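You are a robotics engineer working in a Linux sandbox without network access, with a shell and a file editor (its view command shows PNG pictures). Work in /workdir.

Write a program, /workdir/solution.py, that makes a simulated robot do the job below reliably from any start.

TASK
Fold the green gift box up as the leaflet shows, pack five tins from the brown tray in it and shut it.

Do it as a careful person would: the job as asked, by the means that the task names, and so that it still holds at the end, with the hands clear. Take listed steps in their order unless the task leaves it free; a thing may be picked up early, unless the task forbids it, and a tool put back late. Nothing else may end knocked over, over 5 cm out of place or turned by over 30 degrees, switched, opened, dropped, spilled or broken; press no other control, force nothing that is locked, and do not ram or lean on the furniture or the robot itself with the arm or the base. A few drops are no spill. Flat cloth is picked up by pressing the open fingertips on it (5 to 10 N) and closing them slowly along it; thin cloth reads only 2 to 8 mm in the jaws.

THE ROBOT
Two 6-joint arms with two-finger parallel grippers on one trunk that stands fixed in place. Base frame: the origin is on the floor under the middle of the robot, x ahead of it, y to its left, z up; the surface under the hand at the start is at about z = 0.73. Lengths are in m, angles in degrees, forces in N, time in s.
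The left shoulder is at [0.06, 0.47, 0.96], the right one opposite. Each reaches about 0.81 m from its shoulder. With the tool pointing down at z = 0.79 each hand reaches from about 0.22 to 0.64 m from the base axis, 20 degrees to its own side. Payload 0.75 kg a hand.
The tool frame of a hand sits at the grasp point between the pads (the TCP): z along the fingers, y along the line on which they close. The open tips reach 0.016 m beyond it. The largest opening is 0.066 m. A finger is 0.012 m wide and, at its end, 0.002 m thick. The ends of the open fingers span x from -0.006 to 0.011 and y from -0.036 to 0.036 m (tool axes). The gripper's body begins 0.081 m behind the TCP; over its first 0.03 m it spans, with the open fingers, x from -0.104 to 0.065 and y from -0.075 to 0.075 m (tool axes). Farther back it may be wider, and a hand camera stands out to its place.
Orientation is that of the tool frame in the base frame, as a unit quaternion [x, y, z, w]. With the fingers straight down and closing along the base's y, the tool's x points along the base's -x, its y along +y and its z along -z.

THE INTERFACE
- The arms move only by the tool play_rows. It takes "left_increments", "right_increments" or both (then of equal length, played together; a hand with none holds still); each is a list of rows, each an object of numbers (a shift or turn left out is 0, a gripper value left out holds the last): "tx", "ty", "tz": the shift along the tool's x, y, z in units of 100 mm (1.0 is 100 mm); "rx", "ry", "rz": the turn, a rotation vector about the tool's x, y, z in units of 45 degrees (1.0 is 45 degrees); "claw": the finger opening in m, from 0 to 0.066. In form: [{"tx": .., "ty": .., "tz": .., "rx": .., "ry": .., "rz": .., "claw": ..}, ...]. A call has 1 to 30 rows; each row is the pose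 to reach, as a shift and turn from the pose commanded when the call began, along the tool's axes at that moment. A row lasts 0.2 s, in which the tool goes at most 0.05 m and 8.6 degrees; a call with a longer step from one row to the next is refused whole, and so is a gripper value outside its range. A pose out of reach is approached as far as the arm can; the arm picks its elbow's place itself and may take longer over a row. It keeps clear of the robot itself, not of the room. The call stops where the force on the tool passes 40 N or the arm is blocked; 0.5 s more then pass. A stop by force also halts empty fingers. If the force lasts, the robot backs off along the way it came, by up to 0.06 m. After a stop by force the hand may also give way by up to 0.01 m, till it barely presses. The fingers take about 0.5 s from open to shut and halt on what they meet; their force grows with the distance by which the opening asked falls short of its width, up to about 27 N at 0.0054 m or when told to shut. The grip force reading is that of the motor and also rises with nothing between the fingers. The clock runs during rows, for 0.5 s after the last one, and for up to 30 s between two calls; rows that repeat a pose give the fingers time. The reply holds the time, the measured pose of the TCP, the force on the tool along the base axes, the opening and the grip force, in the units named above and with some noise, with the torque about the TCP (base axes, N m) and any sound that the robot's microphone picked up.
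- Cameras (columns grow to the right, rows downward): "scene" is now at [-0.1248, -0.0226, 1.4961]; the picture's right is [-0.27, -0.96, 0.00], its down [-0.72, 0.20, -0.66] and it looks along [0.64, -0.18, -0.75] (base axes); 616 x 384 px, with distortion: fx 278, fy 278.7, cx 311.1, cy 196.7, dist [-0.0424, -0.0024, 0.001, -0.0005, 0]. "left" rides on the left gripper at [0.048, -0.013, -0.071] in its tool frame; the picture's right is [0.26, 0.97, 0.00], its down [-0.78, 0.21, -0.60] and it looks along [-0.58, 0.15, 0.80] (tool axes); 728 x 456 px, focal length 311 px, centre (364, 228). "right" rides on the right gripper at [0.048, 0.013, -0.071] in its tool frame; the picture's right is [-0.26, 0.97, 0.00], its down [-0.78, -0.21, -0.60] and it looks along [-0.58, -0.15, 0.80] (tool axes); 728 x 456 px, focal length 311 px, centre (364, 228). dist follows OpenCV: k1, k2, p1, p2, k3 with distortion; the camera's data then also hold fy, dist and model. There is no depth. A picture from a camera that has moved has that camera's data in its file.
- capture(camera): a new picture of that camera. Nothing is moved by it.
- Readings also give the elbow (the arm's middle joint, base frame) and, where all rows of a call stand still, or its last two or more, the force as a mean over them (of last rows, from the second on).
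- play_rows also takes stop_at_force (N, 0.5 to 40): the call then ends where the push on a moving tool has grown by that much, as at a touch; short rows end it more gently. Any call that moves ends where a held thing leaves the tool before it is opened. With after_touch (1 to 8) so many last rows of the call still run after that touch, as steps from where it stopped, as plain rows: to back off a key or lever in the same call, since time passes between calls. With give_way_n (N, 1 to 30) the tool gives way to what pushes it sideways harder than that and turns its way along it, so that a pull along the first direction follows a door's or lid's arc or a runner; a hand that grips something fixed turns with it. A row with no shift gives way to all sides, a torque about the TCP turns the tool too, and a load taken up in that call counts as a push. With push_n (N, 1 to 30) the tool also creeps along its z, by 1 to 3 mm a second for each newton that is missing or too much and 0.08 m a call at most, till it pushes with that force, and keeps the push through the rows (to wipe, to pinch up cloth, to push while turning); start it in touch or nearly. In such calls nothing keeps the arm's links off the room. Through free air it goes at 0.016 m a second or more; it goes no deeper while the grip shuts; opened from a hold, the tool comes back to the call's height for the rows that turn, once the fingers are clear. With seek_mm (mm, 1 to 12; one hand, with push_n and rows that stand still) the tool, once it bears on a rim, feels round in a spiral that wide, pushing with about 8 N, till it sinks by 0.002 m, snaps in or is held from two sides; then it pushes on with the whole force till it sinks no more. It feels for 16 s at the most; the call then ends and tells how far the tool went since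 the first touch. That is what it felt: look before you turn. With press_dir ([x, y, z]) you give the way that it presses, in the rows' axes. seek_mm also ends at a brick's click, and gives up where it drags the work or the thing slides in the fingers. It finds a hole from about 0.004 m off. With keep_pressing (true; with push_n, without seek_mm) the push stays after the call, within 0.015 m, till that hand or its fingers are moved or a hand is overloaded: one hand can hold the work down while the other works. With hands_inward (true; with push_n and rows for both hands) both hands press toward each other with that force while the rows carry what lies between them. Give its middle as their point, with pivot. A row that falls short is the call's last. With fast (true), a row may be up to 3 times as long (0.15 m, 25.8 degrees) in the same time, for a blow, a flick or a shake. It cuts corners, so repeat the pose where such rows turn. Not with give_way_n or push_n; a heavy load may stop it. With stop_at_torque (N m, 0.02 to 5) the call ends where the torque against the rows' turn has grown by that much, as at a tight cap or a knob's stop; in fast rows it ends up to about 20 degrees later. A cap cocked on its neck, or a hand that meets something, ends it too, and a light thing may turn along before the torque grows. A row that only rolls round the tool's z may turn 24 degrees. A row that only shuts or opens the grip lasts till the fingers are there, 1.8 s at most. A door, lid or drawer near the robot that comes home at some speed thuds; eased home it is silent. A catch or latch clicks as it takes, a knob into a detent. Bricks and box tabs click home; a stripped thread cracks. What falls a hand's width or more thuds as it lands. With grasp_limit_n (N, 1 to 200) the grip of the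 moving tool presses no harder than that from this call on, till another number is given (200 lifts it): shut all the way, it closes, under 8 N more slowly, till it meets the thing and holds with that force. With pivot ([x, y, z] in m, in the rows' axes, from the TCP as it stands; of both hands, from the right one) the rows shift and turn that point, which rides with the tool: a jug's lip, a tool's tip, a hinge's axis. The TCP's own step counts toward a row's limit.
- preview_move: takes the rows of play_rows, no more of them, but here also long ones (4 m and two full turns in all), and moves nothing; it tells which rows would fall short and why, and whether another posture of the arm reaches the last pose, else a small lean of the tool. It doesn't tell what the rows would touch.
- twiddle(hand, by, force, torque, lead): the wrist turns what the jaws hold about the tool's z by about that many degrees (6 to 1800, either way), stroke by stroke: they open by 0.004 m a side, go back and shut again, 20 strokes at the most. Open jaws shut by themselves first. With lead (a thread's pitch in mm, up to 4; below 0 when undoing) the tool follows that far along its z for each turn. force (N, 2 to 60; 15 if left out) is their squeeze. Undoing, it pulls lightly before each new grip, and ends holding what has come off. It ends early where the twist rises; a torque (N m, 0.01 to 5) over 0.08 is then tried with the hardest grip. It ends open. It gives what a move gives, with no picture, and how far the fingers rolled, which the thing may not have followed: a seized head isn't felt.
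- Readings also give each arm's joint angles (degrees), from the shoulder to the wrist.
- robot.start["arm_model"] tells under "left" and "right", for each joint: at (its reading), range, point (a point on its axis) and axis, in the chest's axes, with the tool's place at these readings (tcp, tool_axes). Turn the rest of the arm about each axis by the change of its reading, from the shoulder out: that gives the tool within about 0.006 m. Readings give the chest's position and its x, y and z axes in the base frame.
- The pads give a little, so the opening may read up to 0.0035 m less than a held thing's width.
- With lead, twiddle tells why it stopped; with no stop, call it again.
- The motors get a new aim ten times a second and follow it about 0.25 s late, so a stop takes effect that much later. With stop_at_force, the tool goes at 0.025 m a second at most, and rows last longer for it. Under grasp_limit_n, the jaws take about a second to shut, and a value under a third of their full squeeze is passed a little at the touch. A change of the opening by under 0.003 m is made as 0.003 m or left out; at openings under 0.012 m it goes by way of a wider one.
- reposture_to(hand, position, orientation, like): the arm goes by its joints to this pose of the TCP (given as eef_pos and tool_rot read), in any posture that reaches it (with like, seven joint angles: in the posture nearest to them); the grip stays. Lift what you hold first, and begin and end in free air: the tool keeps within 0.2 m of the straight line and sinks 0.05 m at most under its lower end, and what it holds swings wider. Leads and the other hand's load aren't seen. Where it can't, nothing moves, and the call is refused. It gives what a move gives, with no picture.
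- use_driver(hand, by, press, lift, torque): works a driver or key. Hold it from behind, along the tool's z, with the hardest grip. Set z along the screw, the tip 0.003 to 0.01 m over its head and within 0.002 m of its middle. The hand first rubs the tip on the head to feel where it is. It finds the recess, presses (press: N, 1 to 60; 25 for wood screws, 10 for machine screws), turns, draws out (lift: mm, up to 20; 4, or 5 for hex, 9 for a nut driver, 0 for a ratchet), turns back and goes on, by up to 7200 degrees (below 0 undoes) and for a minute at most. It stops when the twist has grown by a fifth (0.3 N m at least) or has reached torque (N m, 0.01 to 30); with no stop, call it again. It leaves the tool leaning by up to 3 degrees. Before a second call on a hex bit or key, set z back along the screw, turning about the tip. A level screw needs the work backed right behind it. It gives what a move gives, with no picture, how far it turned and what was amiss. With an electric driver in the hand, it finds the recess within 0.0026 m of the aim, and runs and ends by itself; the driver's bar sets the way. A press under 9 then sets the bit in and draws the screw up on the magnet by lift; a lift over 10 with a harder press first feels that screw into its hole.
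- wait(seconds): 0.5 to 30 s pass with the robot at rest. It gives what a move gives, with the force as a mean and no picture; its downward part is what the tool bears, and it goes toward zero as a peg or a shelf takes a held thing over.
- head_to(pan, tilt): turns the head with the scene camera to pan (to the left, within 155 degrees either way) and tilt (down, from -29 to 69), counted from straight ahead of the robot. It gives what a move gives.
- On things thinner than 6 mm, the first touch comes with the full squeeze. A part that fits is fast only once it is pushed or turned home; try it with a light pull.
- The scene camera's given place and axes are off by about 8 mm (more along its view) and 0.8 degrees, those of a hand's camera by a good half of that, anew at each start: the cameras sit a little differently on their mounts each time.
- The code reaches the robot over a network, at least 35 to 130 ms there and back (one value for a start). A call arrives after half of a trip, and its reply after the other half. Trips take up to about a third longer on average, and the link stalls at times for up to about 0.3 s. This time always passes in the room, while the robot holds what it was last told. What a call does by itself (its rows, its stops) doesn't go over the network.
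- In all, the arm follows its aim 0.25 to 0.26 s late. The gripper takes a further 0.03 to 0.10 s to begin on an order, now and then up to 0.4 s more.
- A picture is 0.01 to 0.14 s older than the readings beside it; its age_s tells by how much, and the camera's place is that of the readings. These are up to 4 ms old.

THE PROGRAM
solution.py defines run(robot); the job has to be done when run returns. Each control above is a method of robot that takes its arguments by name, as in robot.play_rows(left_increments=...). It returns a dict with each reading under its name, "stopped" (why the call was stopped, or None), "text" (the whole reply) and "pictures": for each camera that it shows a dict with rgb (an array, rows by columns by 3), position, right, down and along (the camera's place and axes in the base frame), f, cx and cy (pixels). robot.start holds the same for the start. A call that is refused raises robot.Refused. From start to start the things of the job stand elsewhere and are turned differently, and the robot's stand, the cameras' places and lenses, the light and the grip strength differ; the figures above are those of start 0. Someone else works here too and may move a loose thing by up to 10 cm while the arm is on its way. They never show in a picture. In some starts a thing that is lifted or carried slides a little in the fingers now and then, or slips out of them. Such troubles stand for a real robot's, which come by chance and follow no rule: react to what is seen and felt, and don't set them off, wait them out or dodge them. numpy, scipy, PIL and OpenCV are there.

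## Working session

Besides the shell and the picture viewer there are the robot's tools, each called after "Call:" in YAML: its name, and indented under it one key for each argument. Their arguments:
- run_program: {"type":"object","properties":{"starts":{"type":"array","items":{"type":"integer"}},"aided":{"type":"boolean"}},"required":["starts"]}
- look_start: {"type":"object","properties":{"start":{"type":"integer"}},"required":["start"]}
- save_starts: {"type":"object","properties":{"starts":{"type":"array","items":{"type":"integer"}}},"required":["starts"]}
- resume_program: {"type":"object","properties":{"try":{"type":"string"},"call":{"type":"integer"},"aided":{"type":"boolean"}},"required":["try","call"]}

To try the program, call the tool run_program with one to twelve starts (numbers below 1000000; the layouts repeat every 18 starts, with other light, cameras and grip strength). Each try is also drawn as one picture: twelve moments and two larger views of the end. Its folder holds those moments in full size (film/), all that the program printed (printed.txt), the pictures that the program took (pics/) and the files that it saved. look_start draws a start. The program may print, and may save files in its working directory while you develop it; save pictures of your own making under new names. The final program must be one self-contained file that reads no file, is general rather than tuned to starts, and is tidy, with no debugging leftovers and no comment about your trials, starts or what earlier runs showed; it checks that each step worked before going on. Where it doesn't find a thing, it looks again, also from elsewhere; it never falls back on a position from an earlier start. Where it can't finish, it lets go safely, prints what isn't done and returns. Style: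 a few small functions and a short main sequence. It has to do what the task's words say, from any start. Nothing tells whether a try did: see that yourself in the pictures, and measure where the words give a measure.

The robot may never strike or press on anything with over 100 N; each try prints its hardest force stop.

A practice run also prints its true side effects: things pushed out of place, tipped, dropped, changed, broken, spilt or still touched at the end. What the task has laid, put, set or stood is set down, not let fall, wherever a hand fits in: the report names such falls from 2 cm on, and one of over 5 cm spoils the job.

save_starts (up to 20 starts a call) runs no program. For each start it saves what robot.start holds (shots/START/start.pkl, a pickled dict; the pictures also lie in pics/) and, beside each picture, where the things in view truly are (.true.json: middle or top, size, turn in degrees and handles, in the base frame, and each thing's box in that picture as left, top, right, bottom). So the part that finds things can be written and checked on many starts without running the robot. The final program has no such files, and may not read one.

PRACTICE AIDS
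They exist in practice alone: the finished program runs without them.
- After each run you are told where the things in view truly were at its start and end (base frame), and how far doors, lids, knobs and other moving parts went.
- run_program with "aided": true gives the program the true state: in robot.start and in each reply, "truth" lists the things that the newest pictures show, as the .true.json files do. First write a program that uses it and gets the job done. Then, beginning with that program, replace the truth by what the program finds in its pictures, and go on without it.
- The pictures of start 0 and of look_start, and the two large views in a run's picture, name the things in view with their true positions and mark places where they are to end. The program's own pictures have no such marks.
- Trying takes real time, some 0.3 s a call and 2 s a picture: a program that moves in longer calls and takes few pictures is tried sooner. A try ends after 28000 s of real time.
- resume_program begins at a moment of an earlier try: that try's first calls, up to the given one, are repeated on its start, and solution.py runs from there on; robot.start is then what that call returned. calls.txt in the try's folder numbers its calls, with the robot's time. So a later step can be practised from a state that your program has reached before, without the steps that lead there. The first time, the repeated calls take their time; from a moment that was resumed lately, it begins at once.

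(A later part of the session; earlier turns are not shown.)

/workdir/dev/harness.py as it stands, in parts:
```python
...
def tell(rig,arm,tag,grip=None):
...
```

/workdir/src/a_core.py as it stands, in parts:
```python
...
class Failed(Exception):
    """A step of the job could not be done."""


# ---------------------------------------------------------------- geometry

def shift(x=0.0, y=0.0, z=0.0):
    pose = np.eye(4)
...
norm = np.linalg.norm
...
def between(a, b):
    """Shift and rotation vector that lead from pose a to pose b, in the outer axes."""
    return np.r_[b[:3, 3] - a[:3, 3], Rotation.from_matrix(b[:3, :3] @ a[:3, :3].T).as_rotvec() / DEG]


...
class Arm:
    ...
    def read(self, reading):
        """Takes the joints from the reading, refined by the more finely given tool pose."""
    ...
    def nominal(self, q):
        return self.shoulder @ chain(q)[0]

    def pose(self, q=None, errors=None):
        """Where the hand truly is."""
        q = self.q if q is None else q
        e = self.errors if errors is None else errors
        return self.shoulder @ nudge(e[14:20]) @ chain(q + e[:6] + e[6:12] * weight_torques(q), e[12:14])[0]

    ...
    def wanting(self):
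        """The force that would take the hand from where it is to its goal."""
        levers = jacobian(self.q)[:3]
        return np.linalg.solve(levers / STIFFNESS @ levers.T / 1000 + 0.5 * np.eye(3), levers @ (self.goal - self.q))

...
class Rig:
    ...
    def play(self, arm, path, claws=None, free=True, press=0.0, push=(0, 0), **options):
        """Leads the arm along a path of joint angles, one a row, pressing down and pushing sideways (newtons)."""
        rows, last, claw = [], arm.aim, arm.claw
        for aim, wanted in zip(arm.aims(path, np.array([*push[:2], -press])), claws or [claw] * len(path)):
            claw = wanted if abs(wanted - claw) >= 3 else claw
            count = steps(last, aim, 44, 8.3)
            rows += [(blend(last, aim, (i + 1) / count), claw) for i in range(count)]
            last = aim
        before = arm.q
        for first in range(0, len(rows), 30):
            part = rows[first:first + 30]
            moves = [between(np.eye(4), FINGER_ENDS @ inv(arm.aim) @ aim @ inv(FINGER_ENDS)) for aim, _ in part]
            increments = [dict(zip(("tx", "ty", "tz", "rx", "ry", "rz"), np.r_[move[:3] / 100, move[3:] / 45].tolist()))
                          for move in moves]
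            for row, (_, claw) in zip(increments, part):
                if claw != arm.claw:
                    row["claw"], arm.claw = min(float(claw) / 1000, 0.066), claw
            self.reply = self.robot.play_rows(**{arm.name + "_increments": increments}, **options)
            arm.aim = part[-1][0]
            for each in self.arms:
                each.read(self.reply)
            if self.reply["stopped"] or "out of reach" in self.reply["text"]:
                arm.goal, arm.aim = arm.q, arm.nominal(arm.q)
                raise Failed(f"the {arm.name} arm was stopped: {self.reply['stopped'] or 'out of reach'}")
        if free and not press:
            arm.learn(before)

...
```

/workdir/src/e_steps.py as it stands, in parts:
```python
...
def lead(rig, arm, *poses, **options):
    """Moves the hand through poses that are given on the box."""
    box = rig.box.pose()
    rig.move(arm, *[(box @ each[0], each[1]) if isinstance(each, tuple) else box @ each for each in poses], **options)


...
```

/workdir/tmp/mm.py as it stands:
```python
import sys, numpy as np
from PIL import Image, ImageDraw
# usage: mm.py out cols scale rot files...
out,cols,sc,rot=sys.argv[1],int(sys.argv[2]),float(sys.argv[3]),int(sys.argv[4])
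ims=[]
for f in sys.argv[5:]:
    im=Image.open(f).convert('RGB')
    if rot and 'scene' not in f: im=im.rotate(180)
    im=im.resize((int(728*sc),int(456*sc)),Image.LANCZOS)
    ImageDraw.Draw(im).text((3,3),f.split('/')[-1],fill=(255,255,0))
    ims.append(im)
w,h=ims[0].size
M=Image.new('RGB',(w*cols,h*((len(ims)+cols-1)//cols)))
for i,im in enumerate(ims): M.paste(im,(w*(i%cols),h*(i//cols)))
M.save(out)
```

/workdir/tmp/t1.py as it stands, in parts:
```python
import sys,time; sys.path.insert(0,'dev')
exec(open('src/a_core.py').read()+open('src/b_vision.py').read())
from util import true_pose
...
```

```bash
cd /workdir && cat src/e_steps.py
```

```text
# ---------------------------------------------------------------- poses of a hand on the box

def hand(x, y, z, yaw, lean_x=0.0, lean_y=0.0):
    """A hand that points down, its camera facing yaw, its wrist leaning so many degrees towards +x and +y."""
    return shift(x, y, z) @ turn(-lean_y, lean_x) @ turn(z=yaw) @ turn(y=180)


def pressing(u, v, yaw, lean, height=0.0):
    """Both fingertips on the flat card."""
    return shift(u, v, CARD + 5 * abs(np.sin(lean * DEG)) + height) @ turn(z=yaw) @ turn(y=180 + lean)


class Grip:
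    """Poses of a hand whose fingers close across a panel.

    The panel's slope counts from flat, the hand's roll from upright towards the inside.
    """

    def __init__(self, box, name, lean, yaw, along):
        a, b, *others = PANELS[name][1]
        line = (b - a) / norm(b - a)
        self.crease = shift(*(a + b) / 2 + line * along)
        self.crease[:3, :2] = np.c_[np.cross(line, (0, 0, 1)), line]
        self.width = -apply(inv(self.crease), others)[:, 0].min()
        self.wrist = shift(z=5 * abs(np.sin(lean * DEG))) @ turn(x=lean) @ turn(z=yaw) @ turn(y=180)
        self.box, self.name = box, name

    def lookout(self):
        return self.crease @ shift(25, 0, 115) @ self.wrist @ shift(x=25)

    def pinch(self, inset, roll, opening, height=0.0):
        """The inner fingertip on the card, so far inside the crease."""
        height += CARD / 2 + 2.1 * np.sin(max(roll, 0) * DEG)
        return self.crease @ shift(inset, 0, height) @ turn(y=roll) @ shift(-opening / 2) @ self.wrist

    def edge(self, slope, **folds):
        """The panel's free edge. Of several creases, the one that is folded most is taken to give way."""
        state, creases = {**self.box.state, **folds}, CREASES.get(self.name, [self.name])
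        state[max(creases[-2:], key=state.get)] += slope - sum(state[name] for name in creases)
        return self.box.frame(self.name, state) @ self.crease @ shift(-self.width, 0, -CARD / 2)

    def fork(self, slope, roll, depth, opening, **folds):
        """The panel's edge against the outer finger, so deep between the fingers."""
        return self.edge(slope, **folds) @ turn(y=roll - slope) @ shift(opening / 2 + depth / 10, 0, -depth) @ self.wrist

    def push(self, slope, roll, depth, opening):
        """The outer fingertip on the panel's outside, so far from its edge."""
        return self.edge(slope) @ shift(depth) @ turn(y=roll - slope) @ shift(opening / 2) @ self.wrist

    def ear(self, angle, height=0.0):
        """Astride the upper edge of an ear."""
        far, back = np.sign(self.crease[:2, 3])
        spot = shift(far * (116 + height), back * 122, CARD / 2) @ turn(y=90 * far)
        return self.box.frame(self.name, {self.name: angle}) @ spot @ self.wrist

    def curl(self, front, over, roll, opening):
        """The inner fingertip on the lining's outside, with rim and lining folded over by so much together."""
        folds = {"front": front, "rim": min(over, 90), "lining": max(over - 90, 0)}
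        spot = self.box.frame("lining", folds) @ self.crease @ shift(-30, 0, -CARD / 2)
        return spot @ turn(y=roll - front - over) @ shift(-opening / 2) @ self.wrist


STATIONS = {"near side": (0, 55, -55), "far side": (0, 55, -55), "near wing": (15, -15, 45), "far wing": (-15, 15, -45),
            "flap": (0, 40, -40), "lining": (0, 15, -15)}


def grips(box, name, leans=(0, 12, -12, 25, -25)):
    return [Grip(box, name, *way) for way in product(leans, (90, -90), STATIONS.get(name, [0]))]


# ---------------------------------------------------------------- handling the box

def lead(rig, arm, *poses, **options):
    """Moves the hand through poses that are given on the box."""
    box = rig.box.pose()
    rig.move(arm, *[(box @ each[0], each[1]) if isinstance(each, tuple) else box @ each for each in poses], **options)


def follow(rig, arm, *poses):
    """The same against a load, making up step by step for what the soft joints yield."""
    force = np.zeros(3)
    for pose in poses:
        for _ in range(3):
            lead(rig, arm, pose, free=False, push=force[:2], press=-force[2])
            tell(rig, arm, 'f' + str(force.round()))
            force = np.clip(force + arm.wanting(), -10, 10)
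            if norm(between(arm.pose(), arm.pose(arm.goal))[:3]) < 5:
                break
        tell(rig, arm, 'curl')


def survey(rig, arm, loose=(), slid=6.0):
    views = [rig.look(arm), rig.look()]
    for size in (slid, 25, 50):
        rig.box.measure(views, loose, size)
        misses = [rig.box.mismatch(view) for view in views]
        if max(misses) < 2:
            break
    return misses


def approach(rig, arm, ways):
    """Brings the open hand to the start of the best of the ways and looks at the box from there."""
    way, joints = choose(rig, arm, ways)
    start = rig.box.pose() @ ways[way][0]
    if steps(arm.pose(), start, 25, 12) > 1 or abs(joints - arm.q).max() > 1:
        travel(rig, arm, start, joints, claw=66)
        survey(rig, arm)
    return way


def hold_ways(spots):
    return {spot: [pressing(*spot, 110), pressing(*spot)] for spot in spots}


def bear_on(rig, arm, pose, force):
    """Presses down at the pose, less hard if the reading comes near the robot's limit. Gives the force used."""
    used = min(force, 8)
    while True:
        lead(rig, arm, pose, pace=5, press=used)
        tell(rig, arm, f'bear{used:.0f}')
        more = min(force - used, (29 - norm(arm.force)) / 1.5)
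        if more < 2:
            return used
        used += more


def hold_down(rig, arm, ways, force):
    spot = approach(rig, arm, ways)
    lead(rig, arm, pressing(*spot, 10), claw=20, pace=20)
    bear_on(rig, arm, pressing(*spot), force)
    return pressing(*spot)


def let_go(rig, arm, height=100):
    rig.move(arm, shift(z=10) @ arm.pose(), shift(z=height) @ arm.pose(), pace=20, free=False)


def take(rig, arm, grip):
    """Shuts the fingers on a raised panel. Gives the hand's roll and how deep the panel lies between them."""
    slope = rig.box.slope(grip.name)
    roll = max(slope - 90, -8 if slope < 25 else -13)
    depth = min(grip.edge(slope)[2, 3] - 2, 18)
    askew = (roll + 90 - slope) * DEG
    opening = depth * (np.tan(askew) - 0.1) + CARD / np.cos(askew)
    ready = grip.fork(slope, roll, depth, opening + 4)
    lead(rig, arm, ready @ shift(z=-depth - 15), ready, claw=opening + 16, pace=18)
    rig.settle(arm, rig.box.pose() @ ready, within=1.5 if depth < 18 else 3)
    tell(rig, arm, 'in', grip)
    lead(rig, arm, ready, shift(z=3 * askew) @ ready, claw=0, free=False)
    return roll, depth


def release(rig, arm, opening):
    rig.move(arm, arm.pose(), arm.pose() @ shift(z=-35), claw=opening, pace=18, free=False)


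def slide_box(rig, place):
    """Slides the box over the table: by a side that stands, or else with the fingertips on its bottom."""
    stages = [blend(np.eye(4), inv(rig.box.pose()) @ on_table(*place), share) for share in (0, 0.5, 1)]
    ways = {grip: [grip.lookout(), grip.fork(90, 0, 18, 2)] for name in rig.box.standing() for grip in grips(rig.box, name)}
    ways = ways or hold_ways((0, v, yaw, lean) for lean in (0, 20, -20) for v in (60, 20) for yaw in range(0, 360, 45))
    ways = {way: [above, *(stage @ on for stage in stages), stages[-1] @ above] for way, (above, on) in ways.items()}
    arm = max(rig.arms, key=lambda arm: min(ROOMY, room_for(rig, arm, ways)))
    park(rig, rig.arms[arm.side > 0])
    if rig.box.standing():
        take(rig, arm, approach(rig, arm, ways))
        held = inv(rig.box.pose()) @ arm.pose()
        lead(rig, arm, *[stage @ held for stage in stages[1:]], pace=10)
        rig.box.put(arm.pose() @ inv(held))
        release(rig, arm, 30)
    else:
        held, way = hold_down(rig, arm, ways, 8), (place - rig.box.place())[:2]
        lead(rig, arm, stages[-1] @ held, pace=10, press=8, push=4 * way / (norm(way) + 5))
        rig.box.put(arm.pose() @ inv(held))
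        let_go(rig, arm, 50)
    rig.move(arm, shift(z=65) @ arm.pose(), claw=66, pace=25)
    survey(rig, arm, slid=10)
    if arm is rig.right:
        park(rig, arm)


def make_room(rig, *tasks):
    """Slides the box to where the hands have room for the tasks, if need be."""
    for _ in range(3):
        place = best_place(rig, tasks)
        if place is None:
            return
        slide_box(rig, place)


# ---------------------------------------------------------------- raising a panel from the table

SPAN = 63.0


def pinch_ways(box, name):
    return {grip: [grip.lookout(), *(grip.pinch(SPAN - grip.width, roll, 66) for roll in (-3, 15, 34))]
            for grip in grips(box, name, (0, 10, -10))}


def bend_ways(box, name):
    start = [(14, -8, 9, 24)] * int(box.slope(name) < 25) + [(max(box.slope(name), 36), -13, 18, 14)]
    return {grip: [grip.lookout(), *(grip.fork(*each) for each in (*start, (100, 15, 18, 2), (135, 46, 18, 2)))]
            for grip in grips(box, name)}


def pinch_up(rig, arm, name):
    """Lifts a panel that lies flat: one finger presses beside its crease, the other takes its edge along."""
    grip = approach(rig, arm, pinch_ways(rig.box, name))
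    inset, raised = SPAN - grip.width, grip.edge(rig.box.slope(name))[2, 3]
    above = grip.pinch(inset, -2.1, 66, 6)
    lead(rig, arm, shift(z=15) @ above, above, claw=66, pace=20)
    rig.settle(arm, rig.box.pose() @ above)
    forces = {"press": bear_on(rig, arm, grip.pinch(inset, -2.1, 66), 26), "push": 5 * (rig.box.pose() @ grip.crease)[:2, 0]}
    rolls = np.array([1, 6, 12, 18, 24, 30, 35])
    spans = inset * np.cos(rolls * DEG) + np.sqrt(grip.width**2 - (inset * np.sin(rolls * DEG) + 1.5 + raised) ** 2)
    with suppress(Failed):
        lead(rig, arm, grip.pinch(inset, -2.1, SPAN - 2), claw=SPAN - 3.5, **forces)
        tell(rig, arm, 'sq', grip)
        lead(rig, arm, *[(grip.pinch(inset, roll, span), SPAN - 6.6 - 3.1 * (roll > 15)) for roll, span in zip(rolls, spans)],
             pace=12, **forces)
    tell(rig, arm, 'rolled', grip)
    pose = arm.pose()
    rig.move(arm, shift(z=5) @ pose, (shift(z=12) @ pose, 66), shift(z=35) @ pose, pace=15, free=False)
    rig.box.put(rig.box.pose() @ shift(*10 * grip.crease[:2, 0]))
    return grip


def press_over(rig, arm, grip, top, seconds):
    """Presses a panel, held by its faces and leaning far inwards, down to the slope top."""
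    lead(rig, arm, *[grip.push(slope, 45, 12, opening) for slope, opening in ((138, 3), (148, 5), (158, 7))],
         press=12, grasp_limit_n=12, pace=5)
    tell(rig, arm, 'over', grip)
    lead(rig, arm, (grip.push(160, 35, 12, 14), 14), *[(grip.push(top, 0, 12, 28), 28)] * 2, press=12)
    rig.wait(seconds)
    tell(rig, arm, 'top', grip)
    lead(rig, arm, *[grip.push(slope, 0, 12, 28) for slope in (140, 115, 85)], free=False, grasp_limit_n=200)


def bend(rig, arm, name, top, seconds):
    """Takes a raised panel between the fingers and bends it on; with a deep grip as far as the slope top."""
    grip = approach(rig, arm, bend_ways(rig.box, name))
    roll, depth = take(rig, arm, grip)
    for rolls in ((roll + 5, 5), (17, 29, 46))[int(arm.width < 2.5):]:
        askew = np.arctan2(max(arm.width - 2, 0), depth + 2) / DEG
        if arm.holds():
            lead(rig, arm, *[grip.fork(roll + 90 - askew, roll, depth, arm.width) for roll in rolls], free=False)
    tell(rig, arm, 'roll', grip)
    if arm.holds() and depth > 14 and top > 140:
        press_over(rig, arm, grip, top, seconds)
    else:
        rig.wait(seconds * (arm.holds() and depth > 14))
        lead(rig, arm, grip.fork(100 - askew, 10, depth, arm.width), free=False)
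    release(rig, arm, 50)
    return grip


def raise_panel(rig, name, least, top, seconds):
    """Folds a panel until it stays at the least slope, by holding it bent to the slope top for a while."""
    arm = rig.left
    for _ in range(10):
        slope = rig.box.slope(name)
        if slope >= least:
            return
        make_room(rig, (arm, bend_ways(rig.box, name)), *[(arm, pinch_ways(rig.box, name))] * int(slope < 9))
        if slope < 9:
            grip, reach = pinch_up(rig, arm, name), (0, 34)
        else:
            grip, reach = bend(rig, arm, name, top, seconds), (slope - 4, 116)
        lead(rig, arm, grip.lookout(), claw=66, pace=25)
        creases = CREASES.get(name, [name])
        survey(rig, arm, dict.fromkeys(creases, reach if len(creases) == 1 else (0, 40)))
    raise Failed(f"the {name} does not come up")


# ---------------------------------------------------------------- ears and front wall

def ear_ways(box, name):
    return {grip: [grip.ear(box.state[name], 90), *map(grip.ear, np.linspace(box.state[name], 140, 5)), grip.ear(95, 90)]
            for grip in grips(box, name, (0, 12, -12))}


FRONT_HOLDS = hold_ways((u, -180, -90 * way, lean * way) for way in (1, -1) for lean in (45, 35) for u in (0, 35, -35))


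def turn_ear(rig, name):
    """Turns an ear in while the other hand keeps the box from turning with it."""
    arm, angle = rig.left, rig.box.state[name]
    make_room(rig, (rig.right, FRONT_HOLDS), (arm, ear_ways(rig.box, name)))
    hold_down(rig, rig.right, FRONT_HOLDS, 12)
    grip = approach(rig, arm, ear_ways(rig.box, name))
    lead(rig, arm, grip.ear(angle, 35), grip.ear(angle), claw=24, pace=18)
    lead(rig, arm, grip.ear(angle), claw=0, free=False)
    tell(rig, arm, 'sq')
    if arm.holds():
        lead(rig, arm, *map(grip.ear, np.linspace(angle, 140, 13)[1:]), free=False)
        rig.wait(15)
        tell(rig, arm, 'top')
        angle = 95
        lead(rig, arm, *map(grip.ear, (123, 106, angle)), free=False)
        rig.box.state[name] = 82 if arm.holds() else 40
    release(rig, arm, 24)
    lead(rig, arm, grip.ear(angle, 90), claw=66, pace=25)
    let_go(rig, rig.right, 110)
    survey(rig, arm, {name: (rig.box.state[name] - 30, 100)})


def fold_ears(rig):
    for name in EARS * 3:
        if rig.box.state[name] < 72:
            turn_ear(rig, name)
    park(rig, rig.right)
    if min(rig.box.state[name] for name in EARS) < 72:
        raise Failed("an ear does not stay in")


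# Stages of rolling the front wall over the ears: its own fold, that of rim and lining, the hand's roll, its opening.
CURL = ((35, 50, -42, 40), (45, 58, -42, 44), (55, 64, -42, 48), (65, 69, -42, 52), (75, 74, -42, 52), (84, 79, -40, 52),
        (90, 86, -35, 46), (90, 98, -28, 42), (90, 112, -21, 38), (90, 130, -14, 32), (90, 150, -6, 23), (90, 166, -2, 15))
INSIDE_HOLDS = hold_ways((0, 10, 90 * way + aside, lean * way)
                         for way, lean in ((1, 35), (1, 45), (-1, 50)) for aside in (0, 15, -15))


def curl_ways(box):
    return {grip: [grip.lookout(), grip.fork(77, -13, 18, 2), grip.fork(90, 0, 18, 2, front=70),
                   shift(0, -25) @ grip.curl(*CURL[0]), *(grip.curl(*stage) for stage in CURL[1::2])]
            for grip in grips(box, "lining")}


def curl_front(rig):
    """Stands the front wall up and rolls its lining over the ears until the tabs click."""
    arm = rig.right
    make_room(rig, (rig.left, INSIDE_HOLDS), (arm, curl_ways(rig.box)))
    hold_down(rig, rig.left, INSIDE_HOLDS, 18)
    grip = approach(rig, arm, curl_ways(rig.box))
    mark('held')
    take(rig, arm, grip)
    follow(rig, arm, *[grip.fork(80 + front / 7, front / 7 - 10, 18, 2, front=front) for front in (15, 35, 55, 70)])
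    rig.wait(5)
    lead(rig, arm, grip.fork(85, -5, 18, 2, front=35), free=False)
    release(rig, arm, 40)
    rig.box.state["front"] = 33
    survey(rig, arm, {"front": (0, 60)})
    mark('lifted')
    start = shift(0, -25) @ grip.curl(*CURL[0])
    lead(rig, arm, shift(z=40) @ start, start, pace=20)
    follow(rig, arm, *[(grip.curl(*stage), stage[3]) for stage in CURL])
    lead(rig, arm, grip.curl(90, 180, 0, 10), claw=0, free=False)
    tell(rig, arm, 'curl')
    release(rig, arm, 30)
    tell(rig, arm, 'curl')
```

```bash
cd /workdir && cat dev/harness.py dev/x9.py dev/x10.py mk.py sh.sh dev/lib.py
```

```text
import pickle as _pk, base64 as _b64, traceback as _tb
np.set_printoptions(suppress=True,linewidth=200,precision=1)
class Spy:
    def __init__(s,r): s.r=r; s.n=0; s.start=r.start; s.Refused=r.Refused; s.truth={}; s.both={}; s.pics=[]; s.tag=''; s.trace=[]
    def __getattr__(s,k):
        f=getattr(s.r,k)
        def g(**kw):
            r=f(**kw); s.n+=1
            if 'time' in r: s.t=r['time']
            for line in r['text'].split('\n'):
                if any(w in line.lower() for w in('sound','heard','click','thud','short')): print('   !!',s.n,line[:200])
                if 'out of reach' in line and G.get('strict',1): raise RuntimeError(line)
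            if k=='capture':
                s.truth={t['name'].replace('green gift box','').strip() or 'box':t for t in r.get('truth') or []}
                s.both.update(s.truth); c=kw['camera']; p=r['pictures'][c]; name=f'v{s.n:04d}_{c}_{s.tag}'
                cv2.imwrite(name+'.jpg',np.asarray(p['rgb'])[...,::-1],[1,95])
                rig=G.get('rig'); arm={'left':rig.left,'right':rig.right}.get(c)
                v=View({**p,'rgb':np.zeros((4,4,3))})
                s.pics.append((name,{a:b for a,b in p.items() if a!='rgb'},arm.pose()@arm.camera_mount() if arm else v.pose@nudge(rig.head_errors),r.get('truth'),[(a.pose(),a.width) for a in rig.arms],dict(rig.box.state) if hasattr(rig,'box') else None,G.pop('ask',None)))
            return r
        return g
G={}
def mark(name,**extra):
    rig=G['rig']; G.update(extra)
    st=dict(arms=[a.__dict__ for a in rig.arms],rig={k:_enc(v) for k,v in rig.__dict__.items() if k not in('robot','left','right','arms','reply')},G={k:(('obj',type(v).__name__,{a:b for a,b in v.__dict__.items() if b is not rig}) if type(v).__name__ in('Box','Room') else v) for k,v in G.items() if k!='rig'},n=rig.robot.n)
    _pk.dump(st,open(f'state_{name}.pkl','wb')); print('MARK',name,'call',rig.robot.n,'t',getattr(rig.robot,'t',0))
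def snap(tag,*cams):
    rig=G['rig']; rig.robot.tag=tag; T={}
    for c in cams or ('scene',): rig.robot.capture(camera=c); T.update(rig.robot.truth)
    rig.robot.tag=''
    ab=lambda k:''.join(w[0] for w in k.split()).upper()
    print(rig.robot.n,tag,T.get('box',{}).get('centre'),T.get('box',{}).get('yaw'),T.get('box',{}).get('tilt'),' '.join(f"{ab(k)}={t['now']:.0f}" for k,t in sorted(T.items()) if abs(t.get('now',0))>0.5))
    return T
def where(arm,B,tag=''):
    p=inv(B)@arm.pose(); e=between(arm.nominal(arm.q),arm.aim)
    print('   ',tag,arm.name,p[:3,3],'z',np.round(p[:3,2]*100),'w',round(arm.width,1),'F',G['rig'].reply[arm.name+'_contact_force'],'grip',G['rig'].reply[arm.name+'_finger_force'],'q',(arm.q/DEG).round().astype(int)[3:],'dq',(arm.q-arm.goal)/DEG)
_play=Rig.play
def _traced(self,arm,path,claws=None,free=True,**o):
    try: _play(self,arm,path,claws,free,**o)
    finally:
        r=self.reply; self.robot.trace.append(dict(n=self.robot.n,arm=arm.name,q=arm.q,aimq=arm.solve_nominal(arm.aim,arm.q),goal=arm.goal,way=arm.way,free=free,F=r[arm.name+'_contact_force'],T=r[arm.name+'_torque'],stopped=r['stopped'],pose=arm.pose(),w=arm.width))
Rig.play=_traced
def run(robot):
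    spy=Spy(robot); rig=G['rig']=Rig(spy)
    if STATE:
        st=_pk.loads(_b64.b64decode(STATE))
        for a,d in zip(rig.arms,st['arms']): a.__dict__.update(d)
        rig.__dict__.update({k:_dec(v) for k,v in st['rig'].items()}); spy.n=st['n']; rig.reply=robot.start
        for k,v in st['G'].items():
            if isinstance(v,tuple) and len(v)==3 and isinstance(v[0],str) and v[0]=='obj':
                o=object.__new__(globals()[v[1]]); o.__dict__.update(v[2]); v=o
            G[k]=v
    try: experiment(rig)
    except Exception: print('EXC',' > '.join(f'{f.name}:{f.lineno}' for f in _tb.extract_tb(__import__('sys').exc_info()[2])),_tb.format_exc().strip().split('\n')[-1])
    _pk.dump(spy.pics,open('pics.pkl','wb'))
    _pk.dump(spy.trace,open('trace.pkl','wb'))
    print(' '*2500+'.')
TN={'front':'front wall','rim':'wall top','lining':'inner wall','back':'back wall','lid':'lid','flap':'lid flap'}
for _a,_b in(('near','left'),('far','right')):
    for _n in('side','front ear','back ear'): TN[f'{_a} {_n}']=f'{_b} {_n}'
    TN[f'{_a} wing']=f'{_b} lid wing'
def report(box,n=None,T=None):
    T=G['rig'].robot.truth if T is None else T
    print('      est',np.array([box.state[k] for k in('x','y','yaw')]),' '.join(f"{k}={box.state[k]:.0f}/{T.get(TN[k],{}).get('now',np.nan):.0f}"+(f'({n[k]})' if n else '') for k in TN if abs(box.state[k])>0.5 or abs(T.get(TN[k],{}).get('now',0))>1),sum(n.values()) if n else '')
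def see(tag,box,loose=(),cams=('right',),slid=4):
    rig=G['rig']; rig.robot.tag=tag; T={}; V=[]
    for c in cams: V.append(rig.look({'left':rig.left,'right':rig.right}.get(c))); T.update(rig.robot.truth)
    rig.robot.tag=''; n=box.measure(V,loose,slid); print(rig.robot.n,tag,end=''); report(box,n,T); return T


def _enc(v): return ('obj',type(v).__name__,v.__dict__) if type(v).__name__ in('Box','Room') else v
def _dec(v):
    if isinstance(v,tuple) and len(v)==3 and isinstance(v[0],str) and v[0]=='obj':
        o=object.__new__(globals()[v[1]]); o.__dict__.update(v[2]); return o
    return v
def tell(rig,arm,tag,grip=None):
    P=inv(rig.box.pose()@(grip.crease@shift(z=-1.5) if grip else np.eye(4)))@arm.pose(); tips=apply(P,[(0,arm.width/2,0),(0,-arm.width/2,0)])
    tips=tips[np.argsort(tips[:,0])][:,::2] if grip else tips
    ang=''
    if not grip: tips=np.r_[tips[np.argmax(tips[:,1])],(inv(rig.box.pose())[:3,:3]@between(arm.pose(arm.goal),arm.pose())[:3])].round().astype(int)
    if tag in G.get('snaps',()):
        rig.robot.tag=tag; rig.robot.capture(camera=arm.name); rig.robot.tag=''; T=rig.robot.truth
        ang=' '.join(f"{''.join(w[0] for w in k.split()) if ' ' in k else k}={T[TN[k]]['now']:.0f}" for k in TN if TN[k] in T and abs(T[TN[k]]['now']-rig.box.state[k])>3)
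    if tag=='curl': print('            ',ang); return
    print(f"  {rig.robot.n} {tag:6}",np.round(tips,1).tolist(),'w',round(arm.width,1),'g',rig.reply[arm.name+'_finger_force'],'F',np.round(rig.reply[arm.name+'_contact_force']).astype(int),ang)
_survey=survey
def survey(rig,arm,loose=(),slid=6.0):
    G['ask']=(loose,slid); rig.robot.tag='s'; rig.robot.both={}; r=_survey(rig,arm,loose,slid); rig.robot.tag=''; T=rig.robot.both; box=rig.box
    b=T.get('box'); print(f' {rig.robot.n} see',box.place(),'err',b and box.place()-[b['centre'][0]*1000,b['centre'][1]*1000,b['yaw']],'mis',np.array(r),' '.join(f"{k}={box.state[k]:.0f}/{T.get(TN[k],{}).get('now',np.nan):.0f}" for k in TN if k in loose or abs(box.state[k]-T.get(TN[k],{}).get('now',box.state[k]))>3))
    if G.get('cheat'):
        ch={k:T[TN[k]]['now'] for k in TN if TN[k] in T and abs(T[TN[k]]['now']-box.state[k])>4}
        if ch: box.state.update(ch); _survey(rig,arm); print('      CHEAT',box.place())
    return r
_choose=choose
def choose(rig,arm,ways):
    way,q=_choose(rig,arm,ways); print(' choose',arm.name,list(ways).index(way),way if isinstance(way,tuple) else '','room',leeway(rig,arm,rig.box.pose()@np.array(ways[way]))[0].max().round(),(q/DEG).round()[3:]); return way,q
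_slide=slide_box
def slide_box(rig,place):
    print('SLIDE',rig.box.place(),'->',place); return _slide(rig,place)
def experiment(rig):
    G['snaps']=('rolled','over','top','curl')
    for n in ('far side','near side'):
        raise_panel(rig,n,77,137,25); mark(n.split()[0])
    fold_ears(rig); mark('ears')
    raise_panel(rig,'lining',45,137,0); mark('lining')
    curl_front(rig); mark('curl')
def experiment(rig):
    G['snaps']=('rolled','over','top','curl')
    curl_front(rig); mark('curl')
import sys,glob,base64,pickle
src=''.join(open(f).read() for f in sorted(glob.glob('/workdir/src/*.py')))
if len(sys.argv)>1:
    st=''
    if len(sys.argv)>2:
        d=glob.glob(f'/workdir/runs/{int(sys.argv[2].split("_")[0]):03d}_'+('start'+sys.argv[2].split('_')[1] if '_' in sys.argv[2] else '*'))[0]; b=open(f'{d}/state_{sys.argv[3]}.pkl','rb').read(); st=base64.b64encode(b).decode(); print('resume',d.split('/')[-1],pickle.loads(b)['n'])
    src+=f'STATE={st!r}\n'+open('/workdir/dev/harness.py').read()+open(f'/workdir/dev/{sys.argv[1]}.py').read()
open('/workdir/solution.py','w').write(src.rstrip()+'\n'); compile(src,'solution.py','exec')
#!/bin/bash
# show last run: printed text and a montage of pictures matching $1 (regex)
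D=${4:-$(ls -d /workdir/runs/* | tail -1)}; echo $D; date; sed 's/ *$//' $D/printed.txt | grep -v '^----' | cut -c1-260
F=$(ls $D/v*.jpg | grep -E "${1:-_[a-z]+_.+\.jpg}" | grep -v '_\.jpg$' | head -${5:-20})
[ -n "$F" ] && python3 /workdir/tmp/mm.py /workdir/tmp/a.jpg ${2:-3} ${3:-0.6} 1 $F
true
import glob,pickle,json
exec(''.join(open(f).read() for f in sorted(glob.glob('/workdir/src/*.py'))))
np.set_printoptions(suppress=True,linewidth=200,precision=1)
def start(s): return pickle.load(open(f'/workdir/shots/{s}/start.pkl','rb'))
def things(s):
    T={}
    for f in glob.glob(f'/workdir/shots/{s}/pics/*.true.json'):
        for t in json.load(open(f))['things']:
            if t['name']=='tin': T.setdefault('tins',set()).add(tuple(t['centre']))
            else: T.setdefault(t['name'],t)
    return T
TN={'front':'front wall','rim':'wall top','lining':'inner wall','back':'back wall','lid':'lid','flap':'lid flap'}
for _a,_b in(('near','left'),('far','right')):
    for _n in('side','front ear','back ear'): TN[f'{_a} {_n}']=f'{_b} {_n}'
    TN[f'{_a} wing']=f'{_b} lid wing'
def pics(run):
    d=glob.glob(f'/workdir/runs/{run}*')[0]; out={}
    for name,cam,pose,truth,arms,state,ask in pickle.load(open(d+'/pics.pkl','rb')):
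        T={t['name'].replace('green gift box','').strip() or 'box':t for t in truth or []}
        def load(name=name,cam=cam,pose=pose):
            v=View({**cam,'rgb':cv2.imread(f'{d}/{name}.jpg')[...,::-1]}); v.pose=pose; return v
        out[int(name[1:5])]=dict(name=name,load=load,T=T,truth=truth,arms=arms,state=state,ask=ask)
    return out
def mkbox(state,T=None,off=(-4,-2,0)):
    b=Box((0,0,0)); b.state.update(state)
    if T:
        if 'box' in T: b.state.update(x=T['box']['centre'][0]*1000+off[0],y=T['box']['centre'][1]*1000+off[1],yaw=T['box']['yaw']+off[2])
        b.state.update({k:T[TN[k]]['now'] for k in TN if TN[k] in T})
    return b
def overlay(view,*boxes,text=''):
    im=np.ascontiguousarray(view.rgb.astype(np.uint8)[...,::-1])
    for b,c in zip(boxes,((0,0,255),(255,255,0),(255,0,255))):
        for n,f in b.frames().items():
            cv2.polylines(im,[(view.project(apply(f,edge_points(PANELS[n][1],4)[0]))*16).astype(np.int32)],True,c,1,cv2.LINE_AA,4)
    if im.shape[1]>700: im=np.ascontiguousarray(im[::-1,::-1])
    im=cv2.resize(im,(728,456)); cv2.putText(im,text,(5,18),0,0.6,(0,255,255),2); return im
def montage(ims,cols=3,sc=0.66):
    ims=[cv2.resize(i,None,fx=sc,fy=sc,interpolation=cv2.INTER_AREA) for i in ims]; ims+=[ims[0]*0]*(-len(ims)%cols)
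    cv2.imwrite('/workdir/tmp/a.jpg',np.vstack([np.hstack(ims[i:i+cols]) for i in range(0,len(ims),cols)]))
```

```bash
cd /workdir && ./sh.sh curl 4 0.5 /workdir/runs/031_start15 24 | tail -90; cat tmp/t3.py; cat dev/plan.py
```

```text
/workdir/runs/031_start15
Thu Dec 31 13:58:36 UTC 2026
SLIDE [320.4 249.3   2.6] -> [395.   69.5  32.5]
 choose left 8  room 22.0 [-16.  47.  81.]
 343 see [320.2 250.9   2.6] err [-4.8 -2.1  0.6] mis [0.2 0.1]
  344 in     [[-9.7, 31.9], [7.3, 34.7]] w 17.2 g 0.1 F [2 0 3]
 350 see [392.3  69.8  32. ] err [-2.7 -2.2  1. ] mis [0.4 0.6]
 choose left 8 (0, 10, -105, -50) room 12.0 [ 81. -25. -57.]
 353 see [392.2  69.5  31.9] err [-2.8 -2.5  0.9] mis [1.6 0.7]
  355 bear8  [-10, 15, 8, 0, 2, 1] w 20.2 g 0.0 F [-4  3 14]
  356 bear17 [-9, 14, 7, 1, 2, 1] w 20.2 g 0.1 F [-3  3 22]
 choose right 28  room 10.0 [-14.  37.  29.]
 359 see [391.1  70.2  31.9] err [-3.9 -1.8  0.9] mis [1.3 0.9]
MARK held call 359 t 620.9
  362 in     [[-27.2, 26.2], [-3.6, 31.7]] w 24.2 g 0.0 F [ 6  6 -8]
  364 f[0. 0. 0.] [-16, -150, 46, -1, -2, -3] w 1.9 g 31.3 F [  3   3 -10]
             front=13 lining=56
  366 f[-0. -0.  2.] [-17, -141, 62, -2, -3, -5] w 1.9 g 31.2 F [  7   6 -10]
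  367 f[-0.  0.  4.] [-17, -139, 65, -2, -1, -2] w 1.9 g 31.3 F [  1   0 -11]
             front=34 lining=40
  369 f[0. 1. 4.] [-17, -123, 79, -2, -1, -1] w 1.9 g 30.6 F [  4   3 -12]
             front=56 lining=25
  371 f[1. 2. 4.] [-17, -107, 86, -2, 0, -1] w 1.9 g 31.2 F [ -9 -14  -6]
             front=72 rim=5 lining=13 nfe=86
 377 see [394.6  69.8  32.5] err [-0.4 -1.2  0.5] mis [3.4 1.1] front=26/36 rim=12/9 lining=54/39 near side=77/80 far side=84/79
      CHEAT [392.2  70.7  32.2]
MARK lifted call 379 t 640.7
  381 f[0. 0. 0.] [-14, -140, 67, 1, -2, -2] w 39.8 g 0.0 F [ 1 -1 -2]
             ns=80
  383 f[-1. -0.  1.] [-13, -124, 77, 2, -2, 2] w 43.7 g 0.1 F [ 5  2 -6]
             front=52 lining=41 ns=80
  385 f[-1. -0.  0.] [-13, -106, 78, 1, -1, 1] w 47.6 g 0.0 F [ 2 -2 -5]
             front=61 lining=49 ns=80
  387 f[-1. -1.  0.] [-15, -93, 76, 0, -3, 0] w 51.6 g 0.1 F [-6 -6  6]
             front=66 rim=15 lining=59 ns=80
  389 f[-1.  0. -0.] [-15, -75, 72, -1, 0, 0] w 51.6 g 0.0 F [-4 -6  5]
             front=78 rim=16 lining=64 ns=80 nfe=87 ffe=86
  391 f[-1.  0. -0.] [-16, -63, 66, -1, 1, 1] w 51.7 g 0.5 F [-4 -7  5]
             front=88 rim=17 lining=66 ns=80 nfe=89 ffe=90
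  393 f[-0.  1. -1.] [-15, -57, 60, -1, -1, 3] w 46.0 g 1.4 F [-2 -4 -3]
             front=91 rim=18 lining=72 ns=80 nfe=94 ffe=94
EXC run:1256 > experiment:1305 > curl_front:1174 > follow:910 > lead:902 > move:269 > _traced:1242 > play:250 <run_path>.Failed: the right arm was stopped: stopped in row 2 (right hand): the held thing left the tool; the commanded pose is now the measured one
                                                                                                                                                                                                                                                                    
exec(open('/workdir/dev/plan.py').read())
for s,rig in rigs():
    t=time.time(); print(s,end=' '); B=rig.box; L,R=rig.arms
    def panel(n,to): stage(rig,n[0]+n.split()[-1][0],[(L,bend_ways(B,n)),(L,pinch_ways(B,n))]); B.state.update(dict.fromkeys(CREASES.get(n,[n]),to))
    for n in sorted(SIDES,key=lambda n:-room_for(rig,L,bend_ways(B,n))): panel(n,82)
    for n in EARS: stage(rig,'e',[(R,FRONT_HOLDS),(L,ear_ways(B,n))]); B.state[n]=80
    panel('lining',18)
    stage(rig,'curl',[(L,INSIDE_HOLDS),(R,curl_ways(B))]); B.state.update(front=90,rim=90,lining=90)
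    print(round(time.time()-t))
exec(open('/workdir/dev/lib.py').read())
import time,sys
class Fake: pass
def rigs(which=range(18)):
    R=pickle.load(open('/workdir/tmp/rooms.pkl','rb'))
    for s in which:
        f=Fake(); f.start=start(s); rig=Rig(f); rig.room=object.__new__(Room); rig.room.__dict__.update(R[s][0]); rig.box=Box([0,0,0]); rig.box.state.update(R[s][1])
        if s==8: rig.room.leaflet=on_table(565,130,8)@turn(y=27)
        if s==11: rig.room.leaflet=on_table(635,240,0)@turn(y=27)
        yield s,rig
def room_now(rig,tasks): return min(leeway(rig,a,rig.box.pose()@np.array(list(w.values())))[0].max() for a,w in tasks)
def stage(rig,tag,tasks):
    r0=room_now(rig,tasks); p=best_place(rig,tasks)
    if p is not None: rig.box.put(on_table(*p))
    print(f'| {tag} {r0:.0f}'+(f'>{room_now(rig,tasks):.0f} {p.round().astype(int)}' if p is not None else ''),end=' ')
```

View /workdir/tmp/a.jpg

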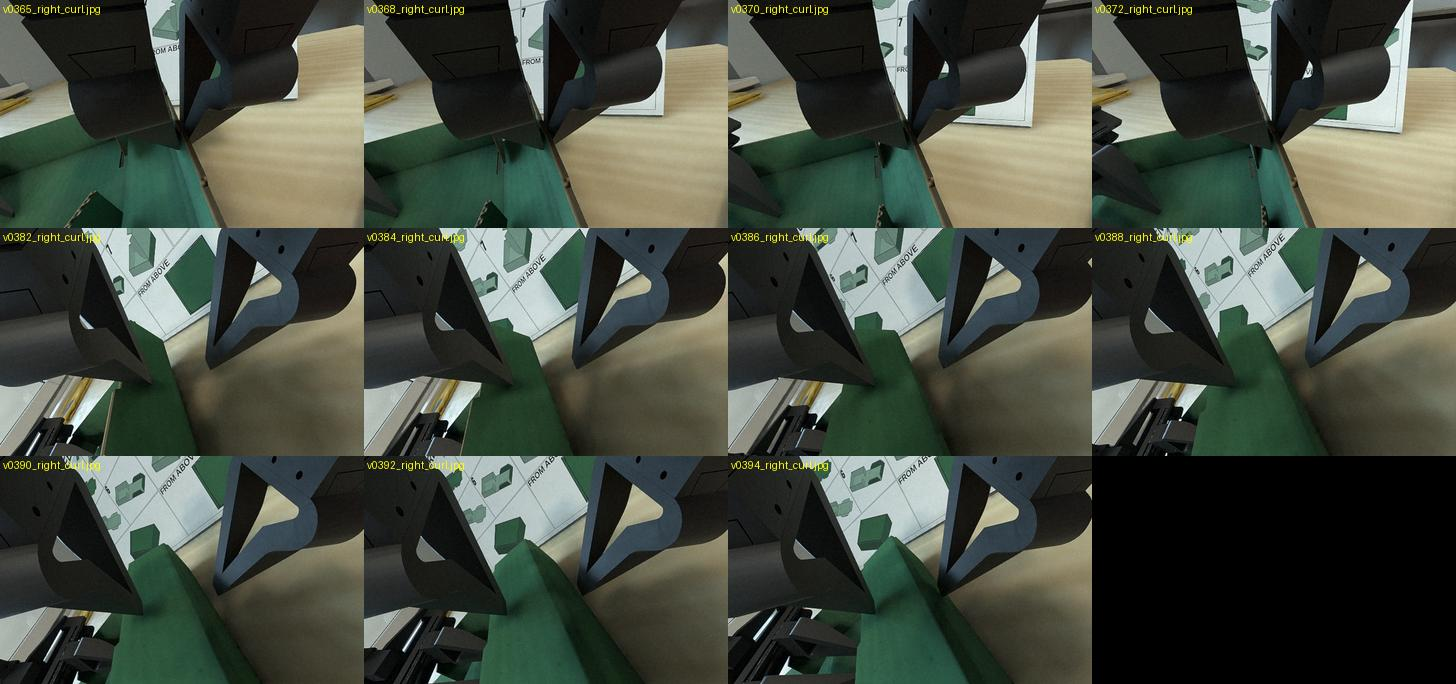

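```bash
cd /workdir && python3 - <<'E'
import re
p='src/a_core.py'; s=open(p).read()
s=s.replace('''    """A step of the job could not be done."""
''','''    """A step of the job could not be done."""


class Slipped(Failed):
    """A move ended because something left the fingers."""
''')
s=s.replace('''                arm.goal, arm.aim = arm.q, arm.nominal(arm.q)
                raise Failed(f"the {arm.name} arm was stopped: {self.reply['stopped'] or 'out of reach'}")
''','''                arm.goal, arm.aim, arm.claw = arm.q, arm.nominal(arm.q), arm.width
                why = self.reply["stopped"] or "out of reach"
                raise (Slipped if "left the tool" in why else Failed)(f"the {arm.name} arm: {why}")
''')
open(p,'w').write(s)
p='src/e_steps.py'; s=open(p).read()
s=s.replace('''            lead(rig, arm, pose, free=False, push=force[:2], press=-force[2])
            tell(rig, arm, 'f' + str(force.round()))
            force = np.clip(force + arm.wanting(), -10, 10)
            if norm(between(arm.pose(), arm.pose(arm.goal))[:3]) < 5:
                break
''','''            with suppress(Slipped):
                lead(rig, arm, pose, free=False, push=force[:2], press=-force[2])
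                tell(rig, arm, 'f' + str(force.round()))
                force = np.clip(force + arm.wanting(), -10, 10)
                if norm(between(arm.pose(), arm.pose(arm.goal))[:3]) < 5:
                    break
''')
open(p,'w').write(s)
E
python3 mk.py x10 28 lining
```

```text
resume 028_start15 340
```

Call:
resume_program:
  try: "028_start15"
  call: 340
  aided: true

```text
start 15: the program ran to its end; ended at 677 s after 79 calls; force stops 0; side effects: none; picture: runs/032_start15/film.png
truly, at the start (base frame, m): green gift box middle [0.392, 0.157, 0.731], turned -4.0 degrees; tin middle [0.371, -0.242, 0.749], turned 58.0 degrees; green gift box inside top [0.392, 0.159, 0.733], turned -4.0 degrees; tin middle [0.374, -0.171, 0.749], turned 83.0 degrees; tin middle [0.435, -0.209, 0.749], turned 33.0 degrees; tin middle [0.311, -0.203, 0.749], turned 108.0 degrees; tin middle [0.432, -0.281, 0.749], turned 8.0 degrees; brown tray middle [0.388, -0.216, 0.737], turned 58.0 degrees; green gift box front wall middle [0.383, 0.041, 0.731], turned to -0.0 degrees (shut 90.0, open 0.0); green gift box wall top middle [0.381, 0.012, 0.731], turned to -0.0 degrees (shut 90.0, open 0.0); green gift box left front ear middle [0.272, 0.048, 0.731], turned to -0.0 degrees (shut 90.0, open 0.0); green gift box inner wall middle [0.379, -0.015, 0.731], turned to 0.0 degrees (shut 90.0, open 0.0); green gift box left side middle [0.28, 0.165, 0.731], turned to 0.0 degrees (shut 90.0, open 0.0); green gift box right front ear middle [0.495, 0.032, 0.731], turned to -0.0 degrees (shut 90.0, open 0.0); green gift box right side middle [0.503, 0.149, 0.731], turned to 0.0 degrees (shut 90.0, open 0.0); green gift box back wall middle [0.4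, 0.274, 0.731], turned to -0.0 degrees (shut 90.0, open 0.0)
truly, at the end (base frame, m): green gift box middle [0.393, 0.076, 0.732], turned 31.0 degrees; tin middle [0.371, -0.242, 0.749], turned 58.0 degrees; green gift box inside top [0.392, 0.078, 0.733], turned 31.0 degrees; tin middle [0.374, -0.171, 0.749], turned 83.0 degrees; tin middle [0.435, -0.209, 0.749], turned 33.0 degrees; tin middle [0.311, -0.203, 0.749], turned 108.0 degrees; tin middle [0.432, -0.281, 0.749], turned 8.0 degrees; green gift box inner wall middle [0.448, -0.014, 0.792], turned to 72.5 degrees (shut 90.0, open 0.0); green gift box wall top middle [0.457, -0.03, 0.774], turned to 17.9 degrees (shut 90.0, open 0.0); green gift box left front ear middle [0.388, -0.034, 0.76], turned to 83.2 degrees (shut 90.0, open 0.0); green gift box front wall middle [0.449, -0.015, 0.751], turned to 51.9 degrees (shut 90.0, open 0.0); green gift box right side middle [0.471, 0.123, 0.756], turned to 79.8 degrees (shut 90.0, open 0.0); green gift box left side middle [0.316, 0.03, 0.756], turned to 82.1 degrees (shut 90.0, open 0.0); green gift box right back ear middle [0.4, 0.188, 0.761], turned to 83.2 degrees (shut 90.0, open 0.0); green gift box left back ear middle [0.293, 0.122, 0.76], turned to 83.3 degrees (shut 90.0, open 0.0); green gift box back wall middle [0.333, 0.176, 0.731], turned to -0.0 degrees (shut 90.0, open 0.0)
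truly, parts that move: green gift box front wall turns from 90 (shut) to 0 (open) degrees: -0 at the start, -0 to 91 on the way, 51.9 at the end; green gift box wall top turns from 90 (shut) to 0 (open) degrees: -0 at the start, -0 to 42.2 on the way, 17.9 at the end; green gift box left front ear turns from 90 (shut) to 0 (open) degrees: -0 at the start, -0 to 93.6 on the way, 83.2 at the end; green gift box inner wall turns from 90 (shut) to 0 (open) degrees: 0 at the start, 0 to 124.5 on the way, 72.5 at the end; green gift box left side turns from 90 (shut) to 0 (open) degrees: 0 at the start, 0 to 87 on the way, 82.1 at the end; green gift box right front ear turns from 90 (shut) to 0 (open) degrees: -0 at the start, -0 to 93.2 on the way, 89.9 at the end; green gift box right side turns from 90 (shut) to 0 (open) degrees: 0 at the start, 0 to 87 on the way, 79.8 at the end; green gift box back wall turns from 90 (shut) to 0 (open) degrees: -0 at the start, -0.3 to 0.2 on the way, -0 at the end
                                                                                                                                                                                                                                                                                                                                                                                                                                                                                                                                                                                                                                                                                                                                                                                                                                                                                                                                                                                                                                                                                                                                                                                                                                                                                                                                                                                                                                        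                                                                                                                                                                                                                                                                                                                                                                                                                                                                                                                                                                                                                                                                                                                                                                                                                                                                                                                                                                                                                                                                                                                                                          .
```

```bash
cd /workdir && ./sh.sh 'v0(39|4).*curl' 4 0.5 | tail -24
```

```text
             front=91 rim=17 lining=64 nfe=93 ffe=93
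  394 f[-1. -1.  0.] [-14, -57, 60, 1, -1, 3] w 45.8 g 0.7 F [-2 -4  0]
             front=91 rim=17 lining=72 nfe=94 ffe=93
  397 f[-1.  0. -1.] [-14, -56, 56, 1, -1, 6] w 41.6 g 1.8 F [-7 -9  6]
  398 f[-0.  1. -4.] [-13, -55, 56, 2, 0, 5] w 41.8 g 1.8 F [-2 -4  6]
             front=91 rim=17 lining=81 ns=80 nfe=93 ffe=93
  400 f[ 0.  2. -7.] [-13, -55, 53, 2, 2, 9] w 38.6 g 2.4 F [-6 -8 11]
  401 f[  1.   3. -10.] [-13, -55, 51, 2, 2, 7] w 38.5 g 2.9 F [ 0 -2 10]
  402 f[  2.   4. -10.] [-13, -55, 51, 2, 1, 7] w 38.3 g 1.7 F [-1 -5  9]
             front=91 rim=18 lining=90 ns=81 nfe=92 ffe=92
  404 f[  3.   5. -10.] [-12, -58, 47, 3, 3, 11] w 32.8 g 5.7 F [-5 -8 14]
             front=89 rim=18 lining=106 ns=83 nfe=89 fs=83 ffe=89
  408 f[  4.   6. -10.] [-10, -62, 40, 5, 5, 12] w 25.7 g 14.8 F [-6 -9 12]
  409 f[  4.   6. -10.] [-10, -63, 40, 5, 5, 12] w 24.6 g 12.0 F [-6 -9 12]
  410 f[  4.   6. -10.] [-10, -63, 39, 5, 5, 11] w 24.1 g 7.6 F [-10 -12  12]
             front=90 rim=22 lining=115 ns=84 nfe=90 fs=84 ffe=90
  412 f[  4.   5. -10.] [-10, -67, 38, 5, 7, 13] w 20.3 g 28.1 F [-8 -8 12]
  413 f[  4.   4. -10.] [-9, -69, 37, 6, 5, 12] w 17.6 g 16.3 F [-5 -4 12]
  414 f[  4.   4. -10.] [-10, -70, 36, 5, 5, 11] w 16.2 g 9.3 F [-2  0 11]
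             front=90 rim=31 lining=124 ns=87 nfe=90 fs=87 ffe=90
             front=90 rim=42 lining=124 ns=87 nfe=90 fs=87 ffe=90
             front=52 rim=18 lining=73 ns=82
MARK curl call 419 t 676.6
                                                                                                                                                                                                                                                                    
```

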